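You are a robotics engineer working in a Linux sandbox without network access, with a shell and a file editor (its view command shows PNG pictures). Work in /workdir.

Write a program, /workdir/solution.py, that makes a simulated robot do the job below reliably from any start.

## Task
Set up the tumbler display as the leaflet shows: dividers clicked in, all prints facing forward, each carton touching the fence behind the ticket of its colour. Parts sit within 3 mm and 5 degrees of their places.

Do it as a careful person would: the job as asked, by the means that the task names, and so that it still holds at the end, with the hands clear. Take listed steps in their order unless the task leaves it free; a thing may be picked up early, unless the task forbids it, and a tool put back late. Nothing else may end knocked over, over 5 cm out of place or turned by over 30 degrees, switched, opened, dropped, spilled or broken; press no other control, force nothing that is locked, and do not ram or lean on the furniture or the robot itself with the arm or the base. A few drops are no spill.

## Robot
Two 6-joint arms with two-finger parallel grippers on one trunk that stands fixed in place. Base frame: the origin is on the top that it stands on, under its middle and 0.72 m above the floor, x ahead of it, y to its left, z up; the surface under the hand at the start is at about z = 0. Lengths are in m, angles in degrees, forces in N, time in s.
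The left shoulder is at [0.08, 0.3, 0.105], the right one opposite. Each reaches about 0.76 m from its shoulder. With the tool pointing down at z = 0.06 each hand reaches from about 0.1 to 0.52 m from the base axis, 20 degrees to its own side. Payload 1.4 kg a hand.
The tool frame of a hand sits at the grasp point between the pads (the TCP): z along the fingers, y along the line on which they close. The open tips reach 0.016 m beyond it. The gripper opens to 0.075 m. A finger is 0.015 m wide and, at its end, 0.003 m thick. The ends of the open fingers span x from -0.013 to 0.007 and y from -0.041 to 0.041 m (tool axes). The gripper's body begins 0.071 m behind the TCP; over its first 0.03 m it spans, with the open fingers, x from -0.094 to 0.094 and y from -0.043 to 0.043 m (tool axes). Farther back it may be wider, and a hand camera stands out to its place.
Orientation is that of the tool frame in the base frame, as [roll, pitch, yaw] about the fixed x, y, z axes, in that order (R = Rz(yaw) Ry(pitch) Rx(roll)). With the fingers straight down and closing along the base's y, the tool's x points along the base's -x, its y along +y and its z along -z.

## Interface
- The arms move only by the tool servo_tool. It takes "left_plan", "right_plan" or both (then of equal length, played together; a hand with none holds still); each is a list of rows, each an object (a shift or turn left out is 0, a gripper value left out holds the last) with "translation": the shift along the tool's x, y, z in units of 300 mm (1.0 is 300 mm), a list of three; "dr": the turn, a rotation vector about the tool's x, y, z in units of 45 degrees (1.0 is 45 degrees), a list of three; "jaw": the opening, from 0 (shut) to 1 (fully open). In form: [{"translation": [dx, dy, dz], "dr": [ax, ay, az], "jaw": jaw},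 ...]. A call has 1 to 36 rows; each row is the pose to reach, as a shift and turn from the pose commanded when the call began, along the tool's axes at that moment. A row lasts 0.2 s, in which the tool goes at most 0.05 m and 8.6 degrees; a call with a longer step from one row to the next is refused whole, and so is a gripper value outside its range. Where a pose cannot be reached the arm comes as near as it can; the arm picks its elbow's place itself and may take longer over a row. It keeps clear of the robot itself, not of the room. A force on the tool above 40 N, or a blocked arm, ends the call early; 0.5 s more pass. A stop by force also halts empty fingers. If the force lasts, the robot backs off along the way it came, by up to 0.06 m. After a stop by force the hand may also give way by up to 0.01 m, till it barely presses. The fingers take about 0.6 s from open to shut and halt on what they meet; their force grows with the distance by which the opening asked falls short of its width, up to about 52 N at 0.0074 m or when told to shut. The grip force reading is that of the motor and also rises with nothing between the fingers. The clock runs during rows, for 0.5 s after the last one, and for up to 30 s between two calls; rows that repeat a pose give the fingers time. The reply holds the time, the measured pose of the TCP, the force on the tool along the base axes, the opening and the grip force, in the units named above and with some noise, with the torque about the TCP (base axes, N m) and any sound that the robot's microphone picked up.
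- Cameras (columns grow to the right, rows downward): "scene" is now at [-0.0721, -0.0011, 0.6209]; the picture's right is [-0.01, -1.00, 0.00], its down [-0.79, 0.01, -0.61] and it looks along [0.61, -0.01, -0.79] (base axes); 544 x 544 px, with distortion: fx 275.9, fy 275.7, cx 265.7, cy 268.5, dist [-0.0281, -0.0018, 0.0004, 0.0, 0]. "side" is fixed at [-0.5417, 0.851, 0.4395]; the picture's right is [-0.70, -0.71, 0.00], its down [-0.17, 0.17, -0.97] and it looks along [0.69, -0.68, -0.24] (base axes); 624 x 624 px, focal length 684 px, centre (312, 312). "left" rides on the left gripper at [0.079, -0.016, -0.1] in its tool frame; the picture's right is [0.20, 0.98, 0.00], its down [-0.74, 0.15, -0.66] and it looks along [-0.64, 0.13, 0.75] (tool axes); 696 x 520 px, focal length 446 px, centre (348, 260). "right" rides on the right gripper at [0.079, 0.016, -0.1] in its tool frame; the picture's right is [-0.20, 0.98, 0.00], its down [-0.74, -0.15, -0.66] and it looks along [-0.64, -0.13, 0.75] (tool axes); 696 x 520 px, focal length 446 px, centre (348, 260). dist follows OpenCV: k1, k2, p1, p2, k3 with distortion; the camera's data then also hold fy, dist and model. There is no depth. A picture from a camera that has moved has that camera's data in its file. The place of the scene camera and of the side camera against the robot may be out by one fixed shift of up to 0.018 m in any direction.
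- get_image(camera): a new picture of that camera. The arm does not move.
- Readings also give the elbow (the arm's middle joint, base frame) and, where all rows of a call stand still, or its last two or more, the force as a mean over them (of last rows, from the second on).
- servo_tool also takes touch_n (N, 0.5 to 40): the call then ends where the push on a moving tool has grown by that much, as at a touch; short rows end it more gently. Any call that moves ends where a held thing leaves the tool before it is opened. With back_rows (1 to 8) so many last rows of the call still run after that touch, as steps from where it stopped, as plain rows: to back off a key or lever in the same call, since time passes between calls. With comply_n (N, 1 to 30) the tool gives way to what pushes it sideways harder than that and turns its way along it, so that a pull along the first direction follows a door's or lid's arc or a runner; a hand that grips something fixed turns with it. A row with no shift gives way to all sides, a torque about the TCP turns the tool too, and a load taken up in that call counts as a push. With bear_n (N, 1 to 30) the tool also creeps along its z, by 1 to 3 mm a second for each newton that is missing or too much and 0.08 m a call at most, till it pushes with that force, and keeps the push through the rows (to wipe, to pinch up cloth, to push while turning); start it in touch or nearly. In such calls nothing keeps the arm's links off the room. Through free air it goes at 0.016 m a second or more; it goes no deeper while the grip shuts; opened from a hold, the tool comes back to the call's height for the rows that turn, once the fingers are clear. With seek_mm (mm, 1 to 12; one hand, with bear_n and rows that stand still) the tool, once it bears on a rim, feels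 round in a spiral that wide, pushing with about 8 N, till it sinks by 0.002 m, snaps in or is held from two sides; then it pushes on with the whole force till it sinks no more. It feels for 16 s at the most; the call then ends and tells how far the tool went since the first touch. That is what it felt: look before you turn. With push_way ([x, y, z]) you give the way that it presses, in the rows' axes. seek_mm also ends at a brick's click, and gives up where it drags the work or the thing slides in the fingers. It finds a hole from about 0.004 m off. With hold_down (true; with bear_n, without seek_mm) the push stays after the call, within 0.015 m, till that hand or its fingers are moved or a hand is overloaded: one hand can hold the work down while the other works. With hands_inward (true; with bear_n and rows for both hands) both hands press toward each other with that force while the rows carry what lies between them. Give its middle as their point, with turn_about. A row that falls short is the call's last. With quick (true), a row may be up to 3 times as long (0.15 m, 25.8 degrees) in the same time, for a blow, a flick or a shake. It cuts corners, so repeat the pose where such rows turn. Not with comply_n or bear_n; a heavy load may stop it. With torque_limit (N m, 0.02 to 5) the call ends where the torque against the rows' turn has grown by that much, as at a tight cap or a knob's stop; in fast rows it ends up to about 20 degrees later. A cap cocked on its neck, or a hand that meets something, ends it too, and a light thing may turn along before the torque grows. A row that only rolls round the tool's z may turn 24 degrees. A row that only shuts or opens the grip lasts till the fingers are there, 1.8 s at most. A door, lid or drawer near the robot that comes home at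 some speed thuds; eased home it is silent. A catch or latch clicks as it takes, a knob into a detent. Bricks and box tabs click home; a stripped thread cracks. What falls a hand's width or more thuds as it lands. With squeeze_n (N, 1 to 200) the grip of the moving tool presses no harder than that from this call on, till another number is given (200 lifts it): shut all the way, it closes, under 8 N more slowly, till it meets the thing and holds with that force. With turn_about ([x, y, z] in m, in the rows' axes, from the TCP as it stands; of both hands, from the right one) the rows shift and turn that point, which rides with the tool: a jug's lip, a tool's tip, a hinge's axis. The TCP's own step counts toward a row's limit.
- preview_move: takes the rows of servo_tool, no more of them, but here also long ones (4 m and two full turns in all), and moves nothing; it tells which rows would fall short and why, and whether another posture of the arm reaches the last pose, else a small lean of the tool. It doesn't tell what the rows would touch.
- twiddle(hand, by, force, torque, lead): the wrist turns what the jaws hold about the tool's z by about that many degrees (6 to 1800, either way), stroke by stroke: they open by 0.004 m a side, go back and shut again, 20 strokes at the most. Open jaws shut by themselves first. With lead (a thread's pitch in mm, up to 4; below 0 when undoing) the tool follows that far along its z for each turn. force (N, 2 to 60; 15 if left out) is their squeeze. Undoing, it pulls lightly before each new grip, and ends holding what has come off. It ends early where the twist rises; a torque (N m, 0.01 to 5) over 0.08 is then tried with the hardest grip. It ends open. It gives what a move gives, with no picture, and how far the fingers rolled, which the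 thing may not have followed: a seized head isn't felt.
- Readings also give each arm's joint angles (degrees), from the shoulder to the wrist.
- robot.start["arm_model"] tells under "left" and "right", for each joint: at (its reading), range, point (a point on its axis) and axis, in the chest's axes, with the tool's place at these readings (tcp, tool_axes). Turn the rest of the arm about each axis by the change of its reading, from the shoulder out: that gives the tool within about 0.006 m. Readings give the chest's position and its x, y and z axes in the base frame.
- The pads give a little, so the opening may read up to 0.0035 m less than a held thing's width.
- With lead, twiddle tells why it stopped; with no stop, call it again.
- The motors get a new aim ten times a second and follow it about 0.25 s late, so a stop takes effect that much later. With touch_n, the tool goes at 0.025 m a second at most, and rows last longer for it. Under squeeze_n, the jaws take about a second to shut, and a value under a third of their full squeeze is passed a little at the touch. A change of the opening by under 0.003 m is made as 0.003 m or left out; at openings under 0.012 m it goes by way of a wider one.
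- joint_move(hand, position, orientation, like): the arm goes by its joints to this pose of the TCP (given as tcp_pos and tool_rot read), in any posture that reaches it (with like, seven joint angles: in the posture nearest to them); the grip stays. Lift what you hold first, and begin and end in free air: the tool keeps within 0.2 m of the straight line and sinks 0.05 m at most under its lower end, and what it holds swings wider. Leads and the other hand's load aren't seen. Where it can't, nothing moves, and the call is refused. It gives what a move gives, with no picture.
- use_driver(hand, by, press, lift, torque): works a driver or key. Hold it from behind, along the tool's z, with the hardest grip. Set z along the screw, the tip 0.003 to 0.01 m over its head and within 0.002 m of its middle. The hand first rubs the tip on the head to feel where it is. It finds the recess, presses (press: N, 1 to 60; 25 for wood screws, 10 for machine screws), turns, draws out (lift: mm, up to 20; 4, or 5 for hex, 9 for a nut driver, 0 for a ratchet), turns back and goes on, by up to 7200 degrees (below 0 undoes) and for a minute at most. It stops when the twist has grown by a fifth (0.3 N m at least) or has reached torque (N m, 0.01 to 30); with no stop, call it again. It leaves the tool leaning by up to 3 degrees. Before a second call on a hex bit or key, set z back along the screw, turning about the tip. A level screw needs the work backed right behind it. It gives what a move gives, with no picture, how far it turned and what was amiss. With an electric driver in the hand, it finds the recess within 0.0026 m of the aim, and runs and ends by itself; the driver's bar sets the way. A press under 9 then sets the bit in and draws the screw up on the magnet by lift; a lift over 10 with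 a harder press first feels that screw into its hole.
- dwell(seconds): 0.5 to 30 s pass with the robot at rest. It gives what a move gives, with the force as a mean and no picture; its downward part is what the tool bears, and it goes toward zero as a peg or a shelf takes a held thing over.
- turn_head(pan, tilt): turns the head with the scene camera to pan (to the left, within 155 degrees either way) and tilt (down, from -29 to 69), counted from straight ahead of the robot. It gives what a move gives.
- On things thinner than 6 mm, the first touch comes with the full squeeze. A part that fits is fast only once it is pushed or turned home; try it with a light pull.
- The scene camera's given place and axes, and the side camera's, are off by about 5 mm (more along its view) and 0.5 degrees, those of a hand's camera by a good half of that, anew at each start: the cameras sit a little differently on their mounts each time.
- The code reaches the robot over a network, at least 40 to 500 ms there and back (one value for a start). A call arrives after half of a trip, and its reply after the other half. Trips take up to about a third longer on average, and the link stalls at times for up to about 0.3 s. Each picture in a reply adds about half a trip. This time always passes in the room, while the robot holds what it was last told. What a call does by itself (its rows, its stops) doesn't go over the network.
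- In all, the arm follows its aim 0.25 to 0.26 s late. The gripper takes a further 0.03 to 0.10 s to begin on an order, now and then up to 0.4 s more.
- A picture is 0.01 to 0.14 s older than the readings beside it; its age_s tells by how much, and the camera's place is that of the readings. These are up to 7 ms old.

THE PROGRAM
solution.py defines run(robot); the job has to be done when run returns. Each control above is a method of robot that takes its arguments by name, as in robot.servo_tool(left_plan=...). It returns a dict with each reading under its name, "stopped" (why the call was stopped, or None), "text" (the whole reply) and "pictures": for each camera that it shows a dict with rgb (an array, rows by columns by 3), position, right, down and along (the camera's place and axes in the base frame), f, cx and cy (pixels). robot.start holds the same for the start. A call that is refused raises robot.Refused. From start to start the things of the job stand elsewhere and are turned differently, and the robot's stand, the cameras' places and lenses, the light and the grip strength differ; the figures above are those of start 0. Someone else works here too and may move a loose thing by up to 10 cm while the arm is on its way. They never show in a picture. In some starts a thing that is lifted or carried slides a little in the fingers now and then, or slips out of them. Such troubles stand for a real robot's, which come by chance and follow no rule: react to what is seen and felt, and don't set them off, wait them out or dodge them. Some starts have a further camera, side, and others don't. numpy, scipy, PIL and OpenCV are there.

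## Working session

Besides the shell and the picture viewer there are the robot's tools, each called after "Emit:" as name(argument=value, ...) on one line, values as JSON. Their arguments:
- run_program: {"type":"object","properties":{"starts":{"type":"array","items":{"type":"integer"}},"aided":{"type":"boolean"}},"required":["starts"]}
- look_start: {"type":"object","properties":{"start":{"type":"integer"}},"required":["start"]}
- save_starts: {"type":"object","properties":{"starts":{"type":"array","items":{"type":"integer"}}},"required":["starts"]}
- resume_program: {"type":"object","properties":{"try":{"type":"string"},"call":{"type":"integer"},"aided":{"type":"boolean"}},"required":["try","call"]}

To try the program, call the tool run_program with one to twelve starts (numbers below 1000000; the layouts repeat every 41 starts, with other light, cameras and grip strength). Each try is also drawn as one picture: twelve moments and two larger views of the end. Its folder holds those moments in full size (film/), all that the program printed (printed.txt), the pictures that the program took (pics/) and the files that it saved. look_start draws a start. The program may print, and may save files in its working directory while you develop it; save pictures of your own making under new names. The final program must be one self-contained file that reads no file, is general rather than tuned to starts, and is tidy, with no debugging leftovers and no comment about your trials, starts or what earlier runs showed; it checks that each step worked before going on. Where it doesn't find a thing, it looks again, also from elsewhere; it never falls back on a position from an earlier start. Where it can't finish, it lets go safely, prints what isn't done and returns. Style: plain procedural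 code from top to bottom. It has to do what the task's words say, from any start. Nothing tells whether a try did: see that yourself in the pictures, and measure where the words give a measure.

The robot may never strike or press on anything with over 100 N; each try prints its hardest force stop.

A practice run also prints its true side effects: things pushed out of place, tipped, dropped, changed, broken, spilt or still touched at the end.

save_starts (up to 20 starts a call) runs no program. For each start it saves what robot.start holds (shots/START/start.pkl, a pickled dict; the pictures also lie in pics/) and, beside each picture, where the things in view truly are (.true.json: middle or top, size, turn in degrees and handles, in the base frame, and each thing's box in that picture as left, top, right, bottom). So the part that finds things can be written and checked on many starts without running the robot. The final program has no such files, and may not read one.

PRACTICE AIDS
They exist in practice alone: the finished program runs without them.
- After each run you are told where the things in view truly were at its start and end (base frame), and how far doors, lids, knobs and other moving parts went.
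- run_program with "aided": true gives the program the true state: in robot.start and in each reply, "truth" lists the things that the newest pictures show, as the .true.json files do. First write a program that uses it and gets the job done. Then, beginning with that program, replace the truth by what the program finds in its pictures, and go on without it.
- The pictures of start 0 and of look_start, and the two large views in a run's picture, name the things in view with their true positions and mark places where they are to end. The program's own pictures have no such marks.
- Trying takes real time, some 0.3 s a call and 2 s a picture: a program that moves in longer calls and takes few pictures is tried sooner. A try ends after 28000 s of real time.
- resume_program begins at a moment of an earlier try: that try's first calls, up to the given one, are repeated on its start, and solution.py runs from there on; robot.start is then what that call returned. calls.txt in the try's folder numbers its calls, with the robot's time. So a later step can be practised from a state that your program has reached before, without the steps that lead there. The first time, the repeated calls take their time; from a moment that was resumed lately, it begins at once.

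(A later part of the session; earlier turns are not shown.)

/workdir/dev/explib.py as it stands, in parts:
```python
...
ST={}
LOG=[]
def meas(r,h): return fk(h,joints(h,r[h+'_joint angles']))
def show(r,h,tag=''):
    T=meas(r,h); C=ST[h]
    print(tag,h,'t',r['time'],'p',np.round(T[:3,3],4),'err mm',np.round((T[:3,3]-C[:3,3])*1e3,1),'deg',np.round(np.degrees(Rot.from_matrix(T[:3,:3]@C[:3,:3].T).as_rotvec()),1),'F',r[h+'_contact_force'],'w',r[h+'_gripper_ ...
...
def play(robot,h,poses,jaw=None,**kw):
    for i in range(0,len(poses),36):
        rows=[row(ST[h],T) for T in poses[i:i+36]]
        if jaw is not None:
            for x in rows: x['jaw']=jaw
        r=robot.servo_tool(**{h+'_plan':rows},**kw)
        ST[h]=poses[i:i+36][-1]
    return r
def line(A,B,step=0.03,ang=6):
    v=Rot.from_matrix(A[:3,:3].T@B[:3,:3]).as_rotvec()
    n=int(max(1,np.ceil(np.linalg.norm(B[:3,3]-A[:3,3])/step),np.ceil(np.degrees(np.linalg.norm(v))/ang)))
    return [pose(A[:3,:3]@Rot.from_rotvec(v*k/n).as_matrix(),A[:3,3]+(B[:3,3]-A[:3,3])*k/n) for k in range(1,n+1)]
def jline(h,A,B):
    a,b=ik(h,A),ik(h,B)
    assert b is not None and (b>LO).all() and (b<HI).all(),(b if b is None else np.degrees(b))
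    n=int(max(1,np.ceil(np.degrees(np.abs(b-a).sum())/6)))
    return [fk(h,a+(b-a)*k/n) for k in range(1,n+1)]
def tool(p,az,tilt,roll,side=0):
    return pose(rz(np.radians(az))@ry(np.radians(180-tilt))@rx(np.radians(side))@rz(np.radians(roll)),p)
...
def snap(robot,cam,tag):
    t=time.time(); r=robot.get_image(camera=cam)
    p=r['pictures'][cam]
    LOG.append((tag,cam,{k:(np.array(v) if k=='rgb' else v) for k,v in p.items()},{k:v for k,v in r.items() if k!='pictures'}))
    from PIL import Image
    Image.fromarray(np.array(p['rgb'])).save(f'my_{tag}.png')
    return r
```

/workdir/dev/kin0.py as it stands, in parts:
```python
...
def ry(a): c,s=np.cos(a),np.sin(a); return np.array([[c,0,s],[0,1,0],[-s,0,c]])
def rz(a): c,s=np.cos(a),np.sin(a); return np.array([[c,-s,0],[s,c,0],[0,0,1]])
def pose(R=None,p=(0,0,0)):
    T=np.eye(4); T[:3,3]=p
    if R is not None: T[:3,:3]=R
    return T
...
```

View /workdir/pics/a.png

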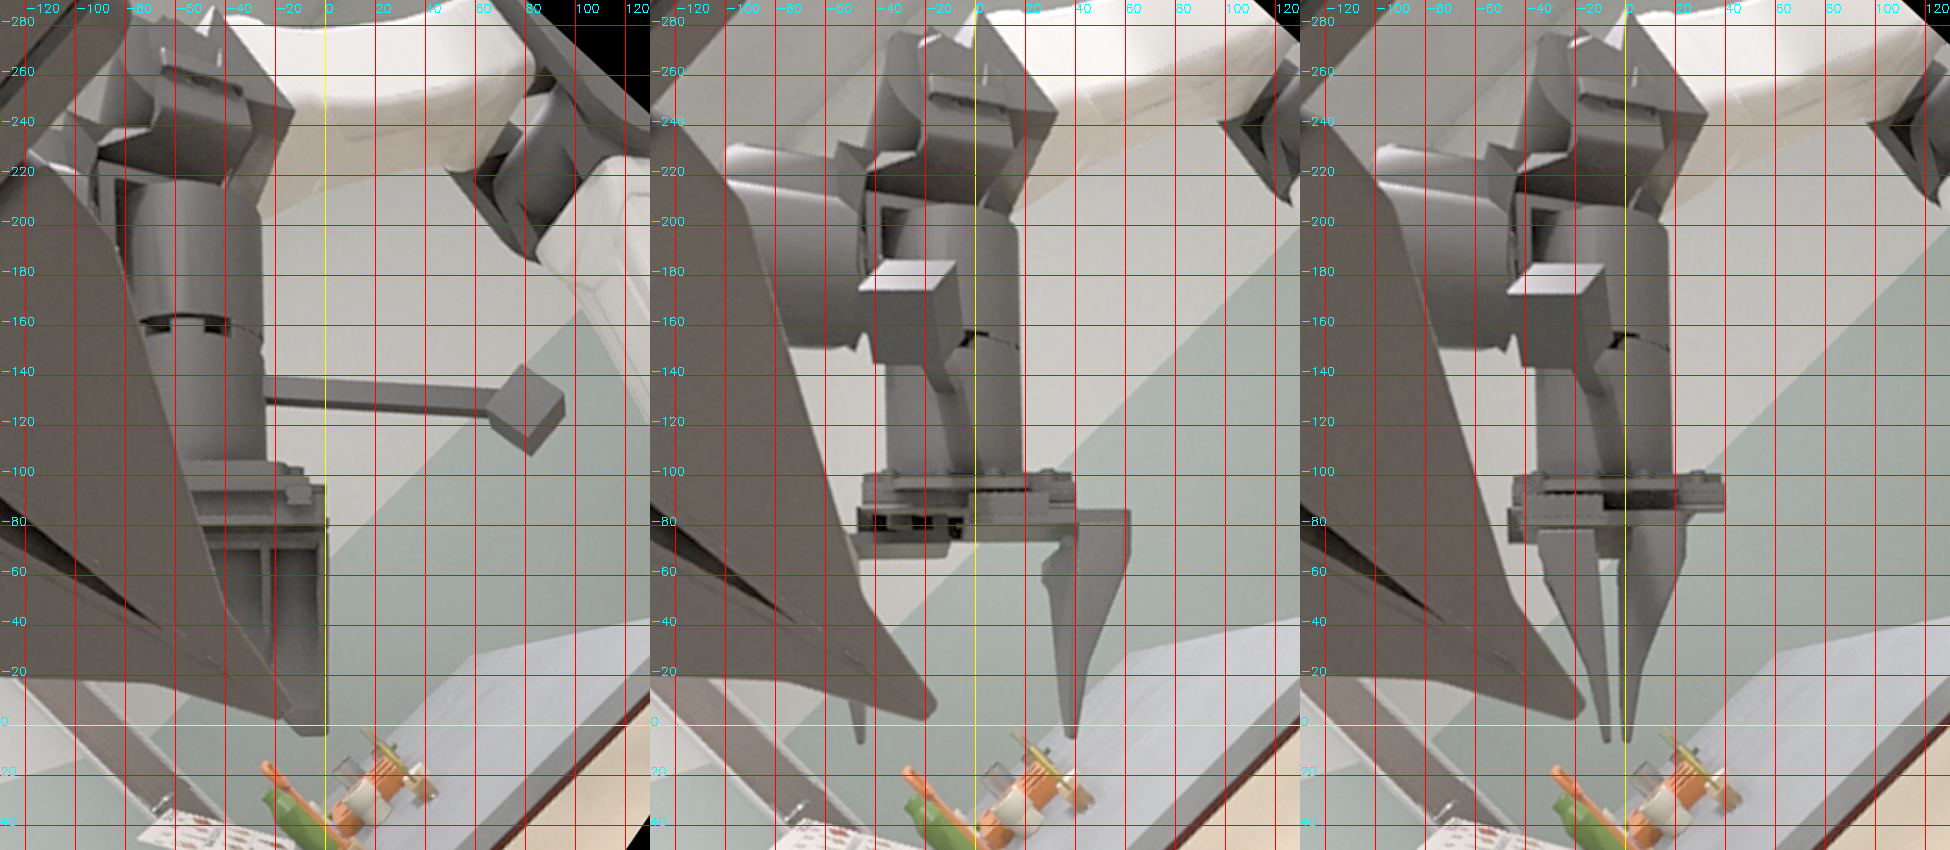

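```bash
cd /workdir/dev
cat > kin.py <<'E'
import numpy as np
from scipy.spatial.transform import Rotation
HANDS=('left','right')
UPPER,FORE,WRIST,BEND=0.264,0.25224,0.0745,0.24005
TOOL=np.array([0.044,0.0,0.1657])
BASE={'left':np.array([0.06,0.3,0.105]),'right':np.array([0.06,-0.3,0.105])}
LOW=np.radians([-148,-88,22,-88,-80,-118]);HIGH=np.radians([148,118,175,88,80,118])
def turn(axis,a):
    a=np.asarray(a,float); T=np.zeros(a.shape+(4,4)); i,j=(axis+1)%3,(axis+2)%3
    T[...,axis,axis]=T[...,3,3]=1; T[...,i,i]=T[...,j,j]=np.cos(a); T[...,j,i]=np.sin(a); T[...,i,j]=-np.sin(a)
    return T
def shift(x=0,y=0,z=0):
    p=np.stack(np.broadcast_arrays(x,y,z),-1); T=np.zeros(p.shape[:-1]+(4,4))+np.eye(4); T[...,:3,3]=p
    return T
def place(x,y,yaw,z=0): return shift(x,y,z)@turn(2,yaw)
inv=np.linalg.inv
def carry(T,P): return P@np.swapaxes(T[...,:3,:3],-1,-2)+T[...,None,:3,3]
def links(h,q):
    q=np.moveaxis(np.asarray(q,float),-1,0)
    a=shift(*BASE[h])@turn(2,q[0])@shift(0.02)@turn(1,q[1])
    b=a@shift(z=UPPER)@turn(1,q[2]-BEND)
    c=b@shift(z=FORE)@turn(1,q[3]+BEND)@shift(z=WRIST)
    return a,b,c,c@turn(0,q[4])@turn(2,q[5])@shift(*TOOL)
def fk(h,q): return links(h,q)[3]
def ik(h,T):
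    R=T[...,:3,:3]; w=T[...,:3,3]-R@TOOL-BASE[h]
    a1=np.arctan2(w[...,1],w[...,0]); M=turn(2,-a1)[...,:3,:3]@R
    c=np.arctan2(M[...,0,2],M[...,2,2])%(2*np.pi)
    r=np.hypot(w[...,0],w[...,1])-0.02-WRIST*np.sin(c); z=w[...,2]-WRIST*np.cos(c)
    e=np.arccos(np.clip((r*r+z*z-UPPER**2-FORE**2)/(2*UPPER*FORE),-1,1))
    a2=np.arctan2(r,z)-np.arctan2(FORE*np.sin(e),UPPER+FORE*np.cos(e))
    return np.stack([a1,a2,e+BEND,c-a2-e-BEND,-np.arcsin(np.clip(M[...,1,2],-1,1)),np.arctan2(M[...,1,0],M[...,1,1])],-1)
def slack(q): return np.degrees(np.minimum(q-LOW,HIGH-q).min(-1))
def hand_balls(h,w):
    s=-1 if h=='left' else 1
    F=[(1,0,11,5),(1,1,0,6),(-8,1,0,5),(0,2,-15,8),(-16,2,-15,8),(-3,6,-32,11),(-27,6,-32,11),(-6,11,-52,14),(-30,11,-52,14),(-48,11,-55,14)]
    B=[(x,k*(y+500*w),z,r) for x,y,z,r in F for k in (-1,1)]
    B+=[(x,y,-81,21) for x in (-11,-44,-77) for y in (-28,0,28)]+[(-44,0,z,32) for z in (-115,-145,-175,-195)]
    B+=[(88,18*s,-113,21),(58,14*s,-117,12),(34,10*s,-119,12),(8,6*s,-120,12)]
    return np.array(B)/1000
ARM=[np.array(b)/1000 for b in ([(0,0,z,48) for z in (70,130,190)]+[(0,0,264,62)],[(-40,0,50,50),(-32,0,105,40),(-22,0,155,40),(-11,0,205,40),(0,0,252,48)],[(-50,0,0,38),(-72,0,0,36),(-45,0,-45,30)])]
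def balls(h,q,w):
    parts=ARM+[hand_balls(h,w)]
    return np.concatenate([carry(T,b[:,:3]) for T,b in zip(links(h,q),parts)],-2),np.concatenate([b[:,3] for b in parts])
def box(T,size,at=(0,0,0)): return inv(T@shift(*at)),np.array(size)/2
def gap(P,r,boxes):
    out=np.full(P.shape[:-2],1.0)
    for Ti,half in boxes:
        d=np.abs(P@Ti[:3,:3].T+Ti[:3,3])-half
        out=np.minimum(out,(np.linalg.norm(np.maximum(d,0),axis=-1)+np.minimum(d.max(-1),0)-r).min(-1))
    return out
E
cat > study.py <<'E'
from kin import *
import json,glob,sys
def truth(s):
    T={}
    for k in (s,s+41):
      for f in glob.glob(f'../shots/{k}/pics/*.true.json'):
        for x in json.load(open(f))['things']: T.setdefault((x['name'],tuple(x['centre'])),x)
    P=lambda x:place(*x['centre'][:2],np.radians(x['yaw']),x['centre'][2])
    o={}
    for x in T.values(): o.setdefault(x['name'],[]).append(P(x))
    return o
SIZE=dict(header=(.21,.004,.19),divider=(.108,.004,.056),fence=(.21,.003,.036),ticket=(.048,.003,.038),carton=(.056,.056,.125))
def grasps(kind):
    L,t,H=SIZE[kind]; G=[]
    for flip in ((0,np.pi/2,np.pi,-np.pi/2) if kind=='carton' else (0,np.pi)):
        for a in np.radians(np.arange(-90,91,10)):
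            if kind=='header': pts=[(x,H/2-.012) for x in (-.09,-.045,0,.045,.09)]+[(np.sign(-a)*(L/2-.012),z) for z in (0.04,0,-0.03)]
            elif kind=='divider': pts=[(x,H/2-.006) for x in (-.015,0,.015)]
            elif kind=='fence': pts=[(x,H/2+.002) for x in (-.066,0,.066)]
            elif kind=='ticket': pts=[(0,H/2+.002)]
            else: pts=[(0,H/2-.012)]
            for x,z in pts:
                if kind=='header' and z>.05 and abs(a)>1.1 and x*a>-0.05: continue
                if kind=='header' and z<.05 and abs(a)<.6: continue
                G.append(turn(2,flip)@shift(x,0,z)@turn(1,np.pi-a))
    return np.array(G)
GR={k:grasps(k) for k in SIZE}
def ok(h,T,kind,obs,up):
    G=T@GR[kind]
    S=np.stack([G,shift(z=up)@G,G@shift(z=-.035)]); q=ik(h,S); m=slack(q).min(0)
    i=np.where(m>0)[0]
    if len(i):
        P,r=balls(h,q[:,i],0.07 if kind=='carton' else 0.02); g=gap(P,r,obs).min(0); m[i]=np.where(g>0.003,m[i],-1)
    return m
FIX=[box(shift(0,0,-.5),(4,4,1)),box(shift(-.03,0,.3),(.14,.07,.6))]
def picks(o):
    Hd=o['header board'][0];Fe=o['front fence'][0];Dv=[d@turn(2,np.pi/2) for d in o['lane divider']];Ca=o['little tumbler carton'];Tk=[o[c+' price ticket'][0] for c in ('yellow','pink','blue')]
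    far=[]
    if 'leaflet' in o: far.append(box(o['leaflet'][0]@turn(0,-.35),(.42,.01,.28),(0,-0.04,0)))
    far+=[box(Hd,(.24,.18,.135),(-.21,.216,-.033))]
    B=dict(h=[box(Hd,SIZE['header'])],d=[box(d,SIZE['divider']) for d in Dv],f=[box(Fe,SIZE['fence'])],c=[box(c,SIZE['carton']) for c in Ca],t=[box(c,SIZE['ticket']) for c in Tk])
    racks=[box(Hd,(.24,.075,.018),(0,-.023,-.091)),box(Dv[0],(.095,.15,.018),(0,0.06*np.sign((inv(Dv[0])@Dv[1])[1,3]),-.025)),box(Tk[0],(.2,.02,.018),(0,0,-.015))]
    base=FIX+far+racks; R={}
    for h in HANDS:
        R[h,'header',0]=ok(h,Hd,'header',base+B['d']+B['f']+B['c'],.05)
        for i in range(4): R[h,'divider',i]=ok(h,Dv[i],'divider',base+B['d'][:i]+B['d'][i+1:]+B['f']+B['c'],.03)
        R[h,'fence',0]=ok(h,Fe,'fence',base+B['c'],.03)
        for i in range(3):
            R[h,'carton',i]=ok(h,Ca[i],'carton',base+B['t'],.03)
            R[h,'ticket',i]=ok(h,Tk[i],'ticket',base,.03)
    return R,base,B
def puts(D,R,base,B):
    dk=[box(D,(.25,.172,.018),(0,0,.009)),box(D,(.224,.012,.038),(0,.072,.019))]
    Hd=D@shift(0,.072,.101);Dv=[D@place(x,.008,np.pi/2,.034) for x in (-.099,-.033,.033,.099)];Fe=D@shift(0,-.052,.024)
    Ca=[D@shift(x,-.0225,.0805) for x in (-.066,0,.066)];Tk=[D@shift(x,-.075,.025) for x in (-.066,0,.066)]
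    hb=[box(Hd,SIZE['header'])];db=[box(d,SIZE['divider']) for d in Dv];cb=[box(c,SIZE['carton']) for c in Ca];fb=[box(Fe,SIZE['fence'])]
    out={}
    out['h']=[max(np.minimum(R[h,'header',0],ok(h,Hd,'header',base+dk+B['c'],.045)).max() for h in HANDS)]
    out['d']=[max(np.minimum(np.min([R[h,'divider',i] for i in (1,2)],0),ok(h,Dv[j]@turn(2,f),'divider',base+dk+hb+B['c']+db[:j]+db[j+1:],.025)).max() for h in HANDS for f in (0,np.pi)) for j in range(4)]
    out['f']=[max(np.minimum(R[h,'fence',0],ok(h,Fe@turn(2,f),'fence',base+dk+hb+db+B['c'],.025)).max() for h in HANDS for f in (0,np.pi))]
    pc={(h,j):ok(h,Ca[j],'carton',base+dk+hb+db+fb+cb[:j]+cb[j+1:],.035) for h in HANDS for j in range(3)}
    out['c']=[max(np.minimum(R[h,'carton',j],pc[h,j]).max() for h in HANDS) for j in range(3)]
    out['C']=[max(pc[h,j].max() for h in HANDS) for j in range(3)]
    out['t']=[max(np.minimum(R[h,'ticket',j],ok(h,Tk[j],'ticket',base+dk+hb+db+fb+cb,.025)).max() for h in HANDS) for j in range(3)]
    return out
if __name__=='__main__':
  for s in range(41):
    o=truth(s);R,base,B=picks(o)
    D=o['display deck'][0]@shift(z=-.019)
    out=puts(D,R,base,B)
    print(s,np.round(D[:2,3],2),round(np.degrees(np.arctan2(D[1,0],D[0,0]))),'pick',' '.join(k[0]+':%d/%d'%tuple(min(R[h,k,i].max() for i in range(n)) for h in HANDS) for k,n in (('header',1),('divider',4),('fence',1),('carton',3),('ticket',3))),'|',' '.join(k+':'+','.join('%d'%x for x in v) for k,v in out.items()))
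E
time python3 study.py
```

```text
0 [0.28 0.03] -168 pick h:-18/27 d:39/-8 f:20/-1 c:-8/45 t:-1/21 | h:0 d:35,36,37,37 f:19 c:-1,-1,-3 C:20,37,10 t:-1,-1,-1
1 [ 0.34 -0.07] -161 pick h:16/39 d:35/-1 f:36/46 c:-8/42 t:-1/18 | h:30 d:34,34,34,34 f:41 c:-1,-1,5 C:30,52,44 t:-1,-3,-1
2 [ 0.26 -0.28] 15 pick h:31/29 d:32/39 f:49/49 c:-8/39 t:-8/40 | h:-17 d:7,7,7,14 f:35 c:-4,-1,-1 C:12,32,32 t:-1,-1,0
3 [ 0.31 -0.16] -84 pick h:23/41 d:32/8 f:43/53 c:-8/37 t:-8/17 | h:18 d:32,27,19,19 f:43 c:6,4,2 C:56,57,4 t:0,-1,-1
4 [ 0.23 -0.13] 163 pick h:23/41 d:32/8 f:43/53 c:-8/20 t:-8/17 | h:3 d:32,32,32,32 f:43 c:19,3,4 C:19,36,15 t:-1,-1,-1
5 [0.29 0.1 ] 41 pick h:10/-8 d:39/-8 f:31/-1 c:42/42 t:52/23 | h:-8 d:-1,-1,-1,-1 f:25 c:19,44,-8 C:55,62,10 t:-1,-1,-1
6 [ 0.28 -0.1 ] -59 pick h:19/47 d:20/-8 f:41/58 c:11/12 t:-1/7 | h:19 d:12,4,-1,-1 f:41 c:11,4,-1 C:53,64,3 t:0,-1,-1
7 [0.24 0.03] -158 pick h:-18/27 d:39/-8 f:20/-1 c:-8/42 t:-1/21 | h:5 d:37,37,37,37 f:19 c:22,0,-1 C:22,39,2 t:-1,-1,-1
8 [ 0.3  -0.03] 160 pick h:-18/27 d:39/-8 f:20/-1 c:-8/37 t:-1/21 | h:-8 d:25,28,35,35 f:19 c:-1,-8,3 C:25,48,42 t:-1,-1,-1
9 [0.3  0.02] -5 pick h:-18/27 d:39/-8 f:20/-1 c:-8/44 t:-1/21 | h:-23 d:-1,-1,0,0 f:19 c:16,-9,11 C:29,36,21 t:0,0,-1
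10 [0.33 0.02] 13 pick h:-18/27 d:39/-8 f:20/-1 c:-8/41 t:-1/21 | h:-18 d:-1,-1,-1,0 f:19 c:-6,41,18 C:39,46,23 t:-1,-1,-1
11 [ 0.38 -0.19] 76 pick h:22/39 d:36/20 f:42/49 c:-8/38 t:-8/21 | h:-16 d:0,-1,0,-1 f:36 c:9,1,9 C:12,24,20 t:-1,-1,-1
12 [0.36 0.04] 140 pick h:19/60 d:47/-8 f:34/16 c:33/14 t:-1/20 | h:8 d:-8,5,13,17 f:23 c:16,41,42 C:29,53,47 t:-9,-11,-1
13 [0.37 0.01] -171 pick h:-18/27 d:39/-8 f:20/-1 c:-8/49 t:-1/21 | h:19 d:31,35,35,37 f:19 c:-1,-1,24 C:17,43,38 t:-1,-1,-1
14 [ 0.34 -0.21] 73 pick h:27/40 d:32/24 f:46/54 c:-8/31 t:-8/25 | h:-18 d:-1,-1,0,0 f:44 c:3,2,7 C:9,22,27 t:-1,-1,-1
15 [ 0.3  -0.27] -21 pick h:29/33 d:38/33 f:47/49 c:-8/47 t:-8/35 | h:26 d:25,30,32,0 f:30 c:-6,3,1 C:15,34,32 t:-1,-1,0
16 [ 0.24 -0.11] -22 pick h:19/47 d:20/-8 f:41/58 c:-8/30 t:-1/7 | h:19 d:0,-1,0,0 f:41 c:3,8,5 C:15,38,17 t:-1,-1,-1
17 [ 0.26 -0.25] -91 pick h:29/33 d:38/33 f:47/49 c:-8/42 t:-8/35 | h:26 d:34,31,29,30 f:41 c:10,-8,0 C:56,53,0 t:-1,-1,-1
18 [ 0.23 -0.2 ] -79 pick h:30/45 d:19/13 f:49/57 c:-8/27 t:-8/22 | h:24 d:18,18,18,18 f:43 c:12,2,0 C:64,67,0 t:0,-1,-1
19 [ 0.31 -0.25] 84 pick h:31/37 d:31/30 f:49/54 c:-8/40 t:-8/33 | h:-11 d:-1,-1,-1,0 f:35 c:2,6,3 C:3,28,40 t:0,-1,-1
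20 [ 0.3  -0.07] -9 pick h:10/32 d:39/-1 f:31/40 c:-8/35 t:-8/21 | h:0 d:17,22,22,0 f:31 c:-2,30,5 C:28,36,25 t:0,0,-1
21 [0.22 0.01] -117 pick h:-18/27 d:39/-8 f:20/-1 c:-8/38 t:-1/21 | h:10 d:37,37,35,-1 f:19 c:26,0,-1 C:33,48,43 t:-1,-1,0
22 [ 0.38 -0.22] 178 pick h:25/36 d:41/31 f:45/48 c:-8/37 t:-8/29 | h:30 d:0,22,32,39 f:43 c:0,-1,-1 C:33,45,38 t:-11,-10,-1
23 [0.31 0.  ] -16 pick h:-18/27 d:39/-8 f:20/-1 c:-8/52 t:-1/21 | h:-23 d:0,0,0,0 f:19 c:7,16,6 C:37,43,23 t:-1,-1,-1
24 [ 0.27 -0.13] -36 pick h:23/41 d:32/8 f:43/53 c:-8/36 t:-8/17 | h:23 d:19,19,19,19 f:38 c:2,4,3 C:24,50,13 t:-1,-1,-1
25 [ 0.24 -0.14] 96 pick h:22/39 d:36/20 f:42/49 c:-8/37 t:-8/21 | h:-17 d:5,4,3,0 f:42 c:4,16,30 C:6,60,56 t:0,-1,-1
26 [0.33 0.02] 76 pick h:-18/27 d:39/-8 f:20/-1 c:-8/48 t:-1/21 | h:-18 d:-1,-1,0,0 f:19 c:0,-1,-8 C:45,51,20 t:-1,-1,-1
27 [0.33 0.  ] 97 pick h:-18/27 d:39/-8 f:20/-1 c:-8/43 t:-1/21 | h:-12 d:0,0,-1,-1 f:19 c:12,35,27 C:26,43,37 t:-1,-1,-1
28 [0.33 0.02] -160 pick h:-18/27 d:39/-8 f:20/-1 c:-8/51 t:-1/21 | h:15 d:35,35,37,37 f:19 c:-1,-8,1 C:20,47,41 t:-1,-1,-1
29 [ 0.32 -0.03] -3 pick h:-18/27 d:39/-8 f:20/-1 c:-8/44 t:-1/21 | h:-19 d:-1,-1,-1,0 f:19 c:-4,6,9 C:27,36,24 t:0,-1,0
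30 [ 0.29 -0.1 ] 145 pick h:10/32 d:39/-1 f:31/40 c:-8/44 t:-8/21 | h:-8 d:7,24,33,33 f:31 c:-5,0,2 C:11,56,52 t:0,-1,-1
31 [0.3  0.01] -10 pick h:-18/27 d:39/-8 f:20/-1 c:6/36 t:-1/21 | h:-23 d:-1,-1,0,0 f:19 c:-1,22,16 C:28,39,23 t:0,-1,-1
32 [ 0.34 -0.23] -163 pick h:23/32 d:42/37 f:42/42 c:-8/42 t:-8/38 | h:25 d:33,34,36,37 f:30 c:11,42,11 C:35,44,34 t:-9,-10,-1
33 [ 0.34 -0.  ] -64 pick h:-18/27 d:39/-8 f:20/-1 c:-8/47 t:-1/21 | h:-8 d:28,27,19,3 f:19 c:-5,-1,1 C:46,57,27 t:0,-1,-1
34 [ 0.28 -0.24] 26 pick h:31/37 d:31/30 f:49/54 c:-8/40 t:-8/33 | h:-21 d:-1,-1,-1,-1 f:38 c:2,34,6 C:19,34,33 t:-1,-1,-1
35 [0.27 0.  ] -47 pick h:-18/27 d:39/-8 f:20/-1 c:-1/39 t:-1/21 | h:-11 d:10,12,6,0 f:19 c:30,3,0 C:44,49,32 t:-1,0,-1
36 [0.31 0.02] -29 pick h:-18/27 d:39/-8 f:20/-1 c:-8/43 t:-1/21 | h:-24 d:0,0,0,-1 f:19 c:-2,-1,4 C:46,54,29 t:-1,-1,0
37 [ 0.32 -0.24] -25 pick h:31/37 d:31/30 f:49/54 c:-8/34 t:-8/33 | h:30 d:-1,-1,-1,0 f:38 c:-2,-1,-1 C:32,37,31 t:-1,-1,-1
38 [0.32 0.  ] 20 pick h:-18/27 d:39/-8 f:20/-1 c:-8/41 t:-1/21 | h:-16 d:0,-1,-1,-1 f:19 c:-8,31,27 C:44,51,27 t:0,0,-1
39 [ 0.39 -0.22] -73 pick h:16/35 d:46/33 f:40/42 c:-8/52 t:-8/31 | h:10 d:36,36,36,36 f:27 c:-7,1,4 C:62,43,6 t:-1,-1,-1
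40 [ 0.26 -0.21] 104 pick h:25/36 d:41/31 f:45/48 c:-8/37 t:-8/29 | h:-6 d:3,3,3,2 f:40 c:2,3,1 C:3,66,62 t:0,-1,-1
real	0m13.048s
user	0m12.358s
sys	0m0.317s
```

```bash
cd /workdir/dev; cat > ex3.py <<'E'
def run(robot):
    r=robot.start
    for h in ('left','right'): ST[h]=meas(r,h)
    for h,y in (('left',0.3),('right',-0.3)):
        r=play(robot,h,line(ST[h],tool((0.27,y,0.24),0,35,0)))
    h='right'
    G=lambda z,turn=0,dx=0: pose(None,(0.279+dx,0.031+0.008,0))@pose(rz(np.radians(-168+turn)))@pose(rz(np.pi)@ry(np.pi),(0,0.072,z))
    r=play(robot,h,jline(h,ST[h],G(0.09)),jaw=0.6); show(r,h); snap(robot,h,'ridge0')
    r=play(robot,h,line(ST[h],G(0.02),0.01),touch_n=5); show(r,h)
    ST[h]=meas(r,h)
    r=play(robot,h,[pose(None,(0,0,0.004))@ST[h]]*2); show(r,h,'up4')
    r=play(robot,h,[ST[h]]*3,jaw=0); show(r,h,'shut'); print(r[h+'_gripper_force']); snap(robot,h,'ridge1')
    z=ST[h][2,3]
    for a in (20,40,60):
        r=play(robot,h,[G(z,a-20+k*2) for k in range(1,11)]); show(r,h,'turn'); print(r[h+'_moment'])
        r=snap(robot,'scene',f'turn{a}'); print(r['truth'][0])
    r=play(robot,h,line(ST[h],G(z,60,-0.07),0.01)); show(r,h,'pull')
    r=robot.dwell(seconds=1); print(r[h+'_contact_force'])
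    r=play(robot,h,line(ST[h],G(z+0.03,60,-0.07),0.01)); show(r,h,'lift')
    r=robot.dwell(seconds=1); print(r[h+'_contact_force'],r[h+'_moment']); r=snap(robot,'scene',f'lift'); print(r['truth'][0])
    r=play(robot,h,line(ST[h],G(z,60,-0.07),0.01)); show(r,h,'down')
    r=play(robot,h,[ST[h]]*3,jaw=0.4)
    r=play(robot,h,line(ST[h],G(0.08,60,-0.07)))
    # ticket by its edges
    K=lambda z,b=0: tool((0.27-b,-0.28,z),0,0,0)
    r=play(robot,h,jline(h,ST[h],K(0.12)),jaw=0.8); show(r,h)
    r=play(robot,h,line(ST[h],K(0.07))); snap(robot,h,'tk0')
    pickle.dump(LOG,open('log.pkl','wb'))
E
cat kin0.py explib.py ex3.py > ../solution.py
```

```text
(no output)
```

Emit:
run_program(starts=[0], aided=true)

```text
start 0: the program ran to its end; ended at 45 s after 25 calls; force stops 0; side effects: none; picture: runs/007_start0/film.png
truly, at the start (base frame, m): display deck middle [0.279, 0.031, 0.019], turned -168.0 degrees; front fence middle [0.438, 0.3, 0.023], turned -90.0 degrees; header board middle [0.484, 0.3, 0.1], turned -90.0 degrees; little tumbler carton middle [0.463, -0.308, 0.063], turned 82.0 degrees; yellow price ticket middle [0.27, -0.28, 0.024], turned -90.0 degrees; little tumbler carton middle [0.423, -0.399, 0.063], turned -14.0 degrees; pink price ticket middle [0.27, -0.342, 0.024], turned -90.0 degrees; little tumbler carton middle [0.424, -0.199, 0.063], turned -18.0 degrees; blue price ticket middle [0.27, -0.218, 0.024], turned -90.0 degrees; lane divider middle [0.31, 0.33, 0.034], turned -90.0 degrees; lane divider middle [0.31, 0.29, 0.034], turned -90.0 degrees; lane divider middle [0.31, 0.25, 0.034], turned -90.0 degrees; lane divider middle [0.31, 0.21, 0.034], turned -90.0 degrees; leaflet middle [0.696, -0.102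, 0.133], turned -87.0 degrees
truly, at the end (base frame, m): display deck middle [0.296, 0.039, 0.019], turned -137.0 degrees; front fence middle [0.438, 0.3, 0.023], turned -90.0 degrees; header board middle [0.484, 0.3, 0.1], turned -90.0 degrees; little tumbler carton middle [0.463, -0.308, 0.063], turned 82.0 degrees; yellow price ticket middle [0.27, -0.28, 0.024], turned -90.0 degrees; little tumbler carton middle [0.423, -0.399, 0.063], turned -14.0 degrees; pink price ticket middle [0.27, -0.342, 0.024], turned -90.0 degrees; little tumbler carton middle [0.424, -0.199, 0.063], turned -18.0 degrees; blue price ticket middle [0.27, -0.218, 0.024], turned -90.0 degrees; lane divider middle [0.31, 0.33, 0.034], turned -90.0 degrees; lane divider middle [0.31, 0.29, 0.034], turned -90.0 degrees; lane divider middle [0.31, 0.25, 0.034], turned -90.0 degrees; lane divider middle [0.31, 0.21, 0.034], turned -90.0 degrees
 right t 10.2 p [ 0.2942 -0.0321  0.0922] err mm [ 0.2 -0.7  2.2] deg [ 0.4 -0.4  0.2] F [-2.0, -2.7, -1.1] w 0.0451 None []
 right t 13.9 p [ 0.294  -0.0331  0.0371] err mm [ 0.  -1.7 17.1] deg [-0.1  0.1  0. ] F [-0.7, -0.5, -0.3] w 0.0451 stopped in row 7 (right hand): the force on the tool changed by as much as was asked; the commanded pose now lies on the row's line, as far along as the tool got []
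up4 right t 15.0 p [ 0.2942 -0.032   0.0392] err mm [ 0.2  1.1 -1.9] deg [ 0.1 -0.1  0.1] F [-1.1, 0.0, -0.2] w 0.0451 None []
shut right t 16.9 p [ 0.2936 -0.0304  0.0391] err mm [-0.4  2.7 -2.1] deg [ 0.7  0.4 -0.9] F [-0.4, -1.8, 0.1] w 0.0122 None []
52.6
turn right t 20.0 p [ 0.3089 -0.0233  0.039 ] err mm [-8.2 -1.2 -2.1] deg [-0.   2.9 -9.6] F [-3.3, -3.2, 0.3] w 0.0133 None []
[0.46, 0.05, -1.41]
{'name': 'display deck', 'centre': [0.284, 0.035, 0.019], 'size': [0.25, 0.172, 0.038], 'yaw': -160.0, 'tilt': 0, 'foot_top_z': [0.0, 0.038]}
turn right t 23.1 p [ 0.3278 -0.011   0.0383] err mm [-8.  -5.7 -2.9] deg [ -0.4   3.2 -11.3] F [-0.6, -1.9, -1.4] w 0.017 None []
[0.37, 0.1, -1.59]
{'name': 'display deck', 'centre': [0.289, 0.04, 0.019], 'size': [0.25, 0.172, 0.038], 'yaw': -149.0, 'tilt': 0, 'foot_top_z': [0.0, 0.038]}
turn right t 26.2 p [0.3476 0.0018 0.0407] err mm [  0.1 -15.   -0.4] deg [ -1.6   1.8 -11.9] F [8.6, 1.3, 1.9] w 0.0207 None []
[0.36, 0.53, -1.55]
{'name': 'display deck', 'centre': [0.298, 0.04, 0.019], 'size': [0.25, 0.172, 0.038], 'yaw': -137.0, 'tilt': 0, 'foot_top_z': [0.0, 0.038]}
pull right t 29.1 p [0.3405 0.0035 0.0403] err mm [ 63.  -13.3  -0.9] deg [  0.8  -9.7 -10.5] F [17.4, -3.4, -1.7] w 0.0222 None []
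[16.1, -4.5, -0.1]
lift right t 32.0 p [0.3369 0.0058 0.0597] err mm [ 59.4 -10.9 -11.4] deg [  0.3  -9.7 -10.3] F [12.5, -8.5, -6.1] w 0.0204 None []
[11.9, -7.1, -4.6] [0.78, 0.27, -1.33]
{'name': 'display deck', 'centre': [0.295, 0.042, 0.029], 'size': [0.25, 0.172, 0.038], 'yaw': -137.0, 'tilt': 7, 'foot_top_z': [-0.001, 0.058]}
down right t 35.3 p [0.3389 0.0027 0.0408] err mm [ 61.4 -14.   -0.4] deg [  0.  -10.5 -10.8] F [19.4, -1.1, -0.7] w 0.0226 None []
 right t 44.1 p [ 0.2709 -0.277   0.118 ] err mm [ 0.9  3.  -2. ] deg [0.  0.  0.3] F [0.0, 0.2, 0.5] w 0.0603 None []
```

```bash
cd /workdir/runs; cut -c1-200 007_start0/printed.txt
```

```text
 right t 10.2 p [ 0.2942 -0.0321  0.0922] err mm [ 0.2 -0.7  2.2] deg [ 0.4 -0.4  0.2] F [-2.0, -2.7, -1.1] w 0.0451 None []
 right t 13.9 p [ 0.294  -0.0331  0.0371] err mm [ 0.  -1.7 17.1] deg [-0.1  0.1  0. ] F [-0.7, -0.5, -0.3] w 0.0451 stopped in row 7 (right hand): the force on the tool changed by as much as was aske
up4 right t 15.0 p [ 0.2942 -0.032   0.0392] err mm [ 0.2  1.1 -1.9] deg [ 0.1 -0.1  0.1] F [-1.1, 0.0, -0.2] w 0.0451 None []
shut right t 16.9 p [ 0.2936 -0.0304  0.0391] err mm [-0.4  2.7 -2.1] deg [ 0.7  0.4 -0.9] F [-0.4, -1.8, 0.1] w 0.0122 None []
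52.6
turn right t 20.0 p [ 0.3089 -0.0233  0.039 ] err mm [-8.2 -1.2 -2.1] deg [-0.   2.9 -9.6] F [-3.3, -3.2, 0.3] w 0.0133 None []
[0.46, 0.05, -1.41]
{'name': 'display deck', 'centre': [0.284, 0.035, 0.019], 'size': [0.25, 0.172, 0.038], 'yaw': -160.0, 'tilt': 0, 'foot_top_z': [0.0, 0.038]}
turn right t 23.1 p [ 0.3278 -0.011   0.0383] err mm [-8.  -5.7 -2.9] deg [ -0.4   3.2 -11.3] F [-0.6, -1.9, -1.4] w 0.017 None []
[0.37, 0.1, -1.59]
{'name': 'display deck', 'centre': [0.289, 0.04, 0.019], 'size': [0.25, 0.172, 0.038], 'yaw': -149.0, 'tilt': 0, 'foot_top_z': [0.0, 0.038]}
turn right t 26.2 p [0.3476 0.0018 0.0407] err mm [  0.1 -15.   -0.4] deg [ -1.6   1.8 -11.9] F [8.6, 1.3, 1.9] w 0.0207 None []
[0.36, 0.53, -1.55]
{'name': 'display deck', 'centre': [0.298, 0.04, 0.019], 'size': [0.25, 0.172, 0.038], 'yaw': -137.0, 'tilt': 0, 'foot_top_z': [0.0, 0.038]}
pull right t 29.1 p [0.3405 0.0035 0.0403] err mm [ 63.  -13.3  -0.9] deg [  0.8  -9.7 -10.5] F [17.4, -3.4, -1.7] w 0.0222 None []
[16.1, -4.5, -0.1]
lift right t 32.0 p [0.3369 0.0058 0.0597] err mm [ 59.4 -10.9 -11.4] deg [  0.3  -9.7 -10.3] F [12.5, -8.5, -6.1] w 0.0204 None []
[11.9, -7.1, -4.6] [0.78, 0.27, -1.33]
{'name': 'display deck', 'centre': [0.295, 0.042, 0.029], 'size': [0.25, 0.172, 0.038], 'yaw': -137.0, 'tilt': 7, 'foot_top_z': [-0.001, 0.058]}
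down right t 35.3 p [0.3389 0.0027 0.0408] err mm [ 61.4 -14.   -0.4] deg [  0.  -10.5 -10.8] F [19.4, -1.1, -0.7] w 0.0226 None []
 right t 44.1 p [ 0.2709 -0.277   0.118 ] err mm [ 0.9  3.  -2. ] deg [0.  0.  0.3] F [0.0, 0.2, 0.5] w 0.0603 None []
```

```bash
cd /workdir/dev; cat > ex4.py <<'E'
def run(robot):
    r=robot.start
    for h in ('left','right'): ST[h]=meas(r,h)
    for h,y in (('left',0.3),('right',-0.3)):
        r=play(robot,h,line(ST[h],tool((0.27,y,0.24),0,35,0)))
    h='right'
    G=lambda z,turn=0,dx=0,dy=0: pose(None,(0.279+dx,0.031+0.008+dy,0))@pose(rz(np.radians(-168+turn)))@pose(rz(np.pi)@ry(np.pi),(0,0.072,z))
    r=play(robot,h,jline(h,ST[h],G(0.09)),jaw=0.6); show(r,h)
    r=play(robot,h,line(ST[h],G(0.02),0.01),touch_n=5); show(r,h)
    ST[h]=meas(r,h)
    r=play(robot,h,[pose(None,(0,0,0.002))@ST[h]]*2); show(r,h,'up2')
    r=play(robot,h,[ST[h]]*3,jaw=0); show(r,h,'shut'); print(r[h+'_gripper_force'])
    z=ST[h][2,3]
    for dz in (0.01,0.02,0.03,0.04,0.05,0.06):
        r=play(robot,h,[G(z+dz)]*3); show(r,h,'lift'); print(r[h+'_moment'])
        r=snap(robot,'scene',f'lift'); print(r['truth'][0])
    for a in (20,40,60,80):
        r=play(robot,h,[G(z+dz,a-20+k*2,-0.02*(a-20+k*2)/80,-0.07*min(1,(a-20+k*2)/30)) for k in range(1,11)]); show(r,h,'turn'); print(r[h+'_moment'])
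        r=snap(robot,'scene',f'turn{a}'); print(r['truth'][0])
    r=play(robot,h,line(ST[h],G(z,80,-0.02,-0.07),0.01)); show(r,h,'down')
    r=play(robot,h,[ST[h]]*3,jaw=0.4)
    r=play(robot,h,line(ST[h],G(0.08,80,-0.02,-0.07)))
    # ticket by its edges
    K=lambda z,b=0: tool((0.27-b,-0.28,z),0,0,0)
    r=play(robot,h,jline(h,ST[h],K(0.12)),jaw=0.75); show(r,h)
    r=play(robot,h,line(ST[h],K(0.07))); snap(robot,h,'tk0')
    pickle.dump(LOG,open('log.pkl','wb'))
E
cat kin0.py explib.py ex4.py > ../solution.py
```

```text
(no output)
```

Emit:
run_program(starts=[0], aided=true)

```text
start 0: the program ran to its end; ended at 51 s after 32 calls; force stops 0; side effects: none; picture: runs/008_start0/film.png
truly, at the start (base frame, m): display deck middle [0.279, 0.031, 0.019], turned -168.0 degrees; front fence middle [0.438, 0.3, 0.023], turned -90.0 degrees; header board middle [0.484, 0.3, 0.1], turned -90.0 degrees; little tumbler carton middle [0.463, -0.308, 0.063], turned 82.0 degrees; yellow price ticket middle [0.27, -0.28, 0.024], turned -90.0 degrees; little tumbler carton middle [0.423, -0.399, 0.063], turned -14.0 degrees; pink price ticket middle [0.27, -0.342, 0.024], turned -90.0 degrees; little tumbler carton middle [0.424, -0.199, 0.063], turned -18.0 degrees; blue price ticket middle [0.27, -0.218, 0.024], turned -90.0 degrees; lane divider middle [0.31, 0.33, 0.034], turned -90.0 degrees; lane divider middle [0.31, 0.29, 0.034], turned -90.0 degrees; lane divider middle [0.31, 0.25, 0.034], turned -90.0 degrees; lane divider middle [0.31, 0.21, 0.034], turned -90.0 degrees; leaflet middle [0.696, -0.102, 0.133], turned -87.0 degrees
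truly, at the end (base frame, m): display deck middle [0.293, 0.003, 0.019], turned -107.0 degrees; front fence middle [0.438, 0.3, 0.023], turned -90.0 degrees; header board middle [0.484, 0.3, 0.1], turned -90.0 degrees; little tumbler carton middle [0.463, -0.308, 0.063], turned 82.0 degrees; yellow price ticket middle [0.27, -0.28, 0.024], turned -90.0 degrees; little tumbler carton middle [0.423, -0.399, 0.063], turned -14.0 degrees; pink price ticket middle [0.27, -0.342, 0.024], turned -90.0 degrees; little tumbler carton middle [0.424, -0.199, 0.063], turned -18.0 degrees; blue price ticket middle [0.27, -0.218, 0.024], turned -90.0 degrees; lane divider middle [0.31, 0.33, 0.034], turned -90.0 degrees; lane divider middle [0.31, 0.29, 0.034], turned -90.0 degrees; lane divider middle [0.31, 0.25, 0.034], turned -90.0 degrees; lane divider middle [0.31, 0.21, 0.034], turned -90.0 degrees
w 0.0118 None []
[0.4, -0.1, -0.2]
{'name': 'display deck', 'centre': [0.279, 0.032, 0.022], 'size': [0.25, 0.172, 0.038], 'yaw': -168.0, 'tilt': 2, 'foot_top_z': [0.0, 0.045]}
lift right t 22.6 p [ 0.2944 -0.0298  0.0502] err mm [  0.5   1.6 -30. ] deg [-1.6  0.9 -1.1] F [-2.7, -1.0, -13.2] w 0.0118 None []
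[0.28, -0.08, -0.19]
{'name': 'display deck', 'centre': [0.279, 0.031, 0.024], 'size': [0.25, 0.172, 0.038], 'yaw': -168.0, 'tilt': 4, 'foot_top_z': [0.0, 0.049]}
lift right t 24.3 p [ 0.2949 -0.03    0.0538] err mm [  0.9   1.4 -36.4] deg [-2.4  0.8 -1. ] F [-3.8, -2.2, -16.8] w 0.0118 None []
[-0.24, -0.03, -0.18]
{'name': 'display deck', 'centre': [0.28, 0.031, 0.026], 'size': [0.25, 0.172, 0.038], 'yaw': -167.0, 'tilt': 5, 'foot_top_z': [0.0, 0.053]}
lift right t 26.0 p [ 0.2971 -0.0308  0.0581] err mm [  3.1   0.7 -42.1] deg [-3.6  0.7 -0.6] F [-3.2, -1.7, -18.9] w 0.0118 None []
[-0.49, -0.05, -0.07]
{'name': 'display deck', 'centre': [0.281, 0.03, 0.028], 'size': [0.25, 0.172, 0.038], 'yaw': -167.0, 'tilt': 7, 'foot_top_z': [-0.001, 0.057]}
turn right t 29.1 p [ 0.3312 -0.05    0.0556] err mm [ 19.   18.8 -44.6] deg [-0.1 -2.3 -5.1] F [7.7, 8.3, -16.6] w 0.0122 None []
[-0.31, -0.31, -0.78]
{'name': 'display deck', 'centre': [0.3, 0.005, 0.025], 'size': [0.25, 0.172, 0.038], 'yaw': -153.0, 'tilt': 4, 'foot_top_z': [0.0, 0.051]}
turn right t 32.1 p [ 0.346  -0.0557  0.0633] err mm [ 20.3  19.6 -36.9] deg [ 2.  -2.6 -6.3] F [1.8, 1.5, -15.0] w 0.0141 None []
[-0.11, -0.13, -1.06]
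{'name': 'display deck', 'centre': [0.303, -0.012, 0.028], 'size': [0.25, 0.172, 0.038], 'yaw': -139.0, 'tilt': 6, 'foot_top_z': [-0.001, 0.056]}
turn right t 35.2 p [ 0.3535 -0.0377  0.0698] err mm [ 21.   15.6 -30.4] deg [ 2.6 -2.8 -6.9] F [3.4, 2.6, -13.0] w 0.0155 None []
[0.04, -0.15, -1.01]
{'name': 'display deck', 'centre': [0.301, -0.008, 0.03], 'size': [0.25, 0.172, 0.038], 'yaw': -125.0, 'tilt': 8, 'foot_top_z': [-0.001, 0.06]}
turn right t 38.2 p [ 0.3543 -0.0128  0.0697] err mm [ 23.4  15.7 -30.5] deg [ 2.7 -3.  -6.4] F [3.4, 0.7, -13.3] w 0.0166 None []
[0.01, -0.21, -0.96]
{'name': 'display deck', 'centre': [0.294, 0.001, 0.027], 'size': [0.25, 0.172, 0.038], 'yaw': -110.0, 'tilt': 6, 'foot_top_z': [0.0, 0.055]}
down right t 40.5 p [ 0.3538 -0.0083  0.0518] err mm [22.8 20.2 11.6] deg [ 5.5 -5.2 -5.1] F [6.0, 6.5, 6.3] w 0.0159 None []
 right t 49.7 p [ 0.2716 -0.2785  0.1192] err mm [ 1.6  1.5 -0.8] deg [-0.3  0.3  0.6] F [-1.1, 0.4, -0.1] w 0.0559 None []
```

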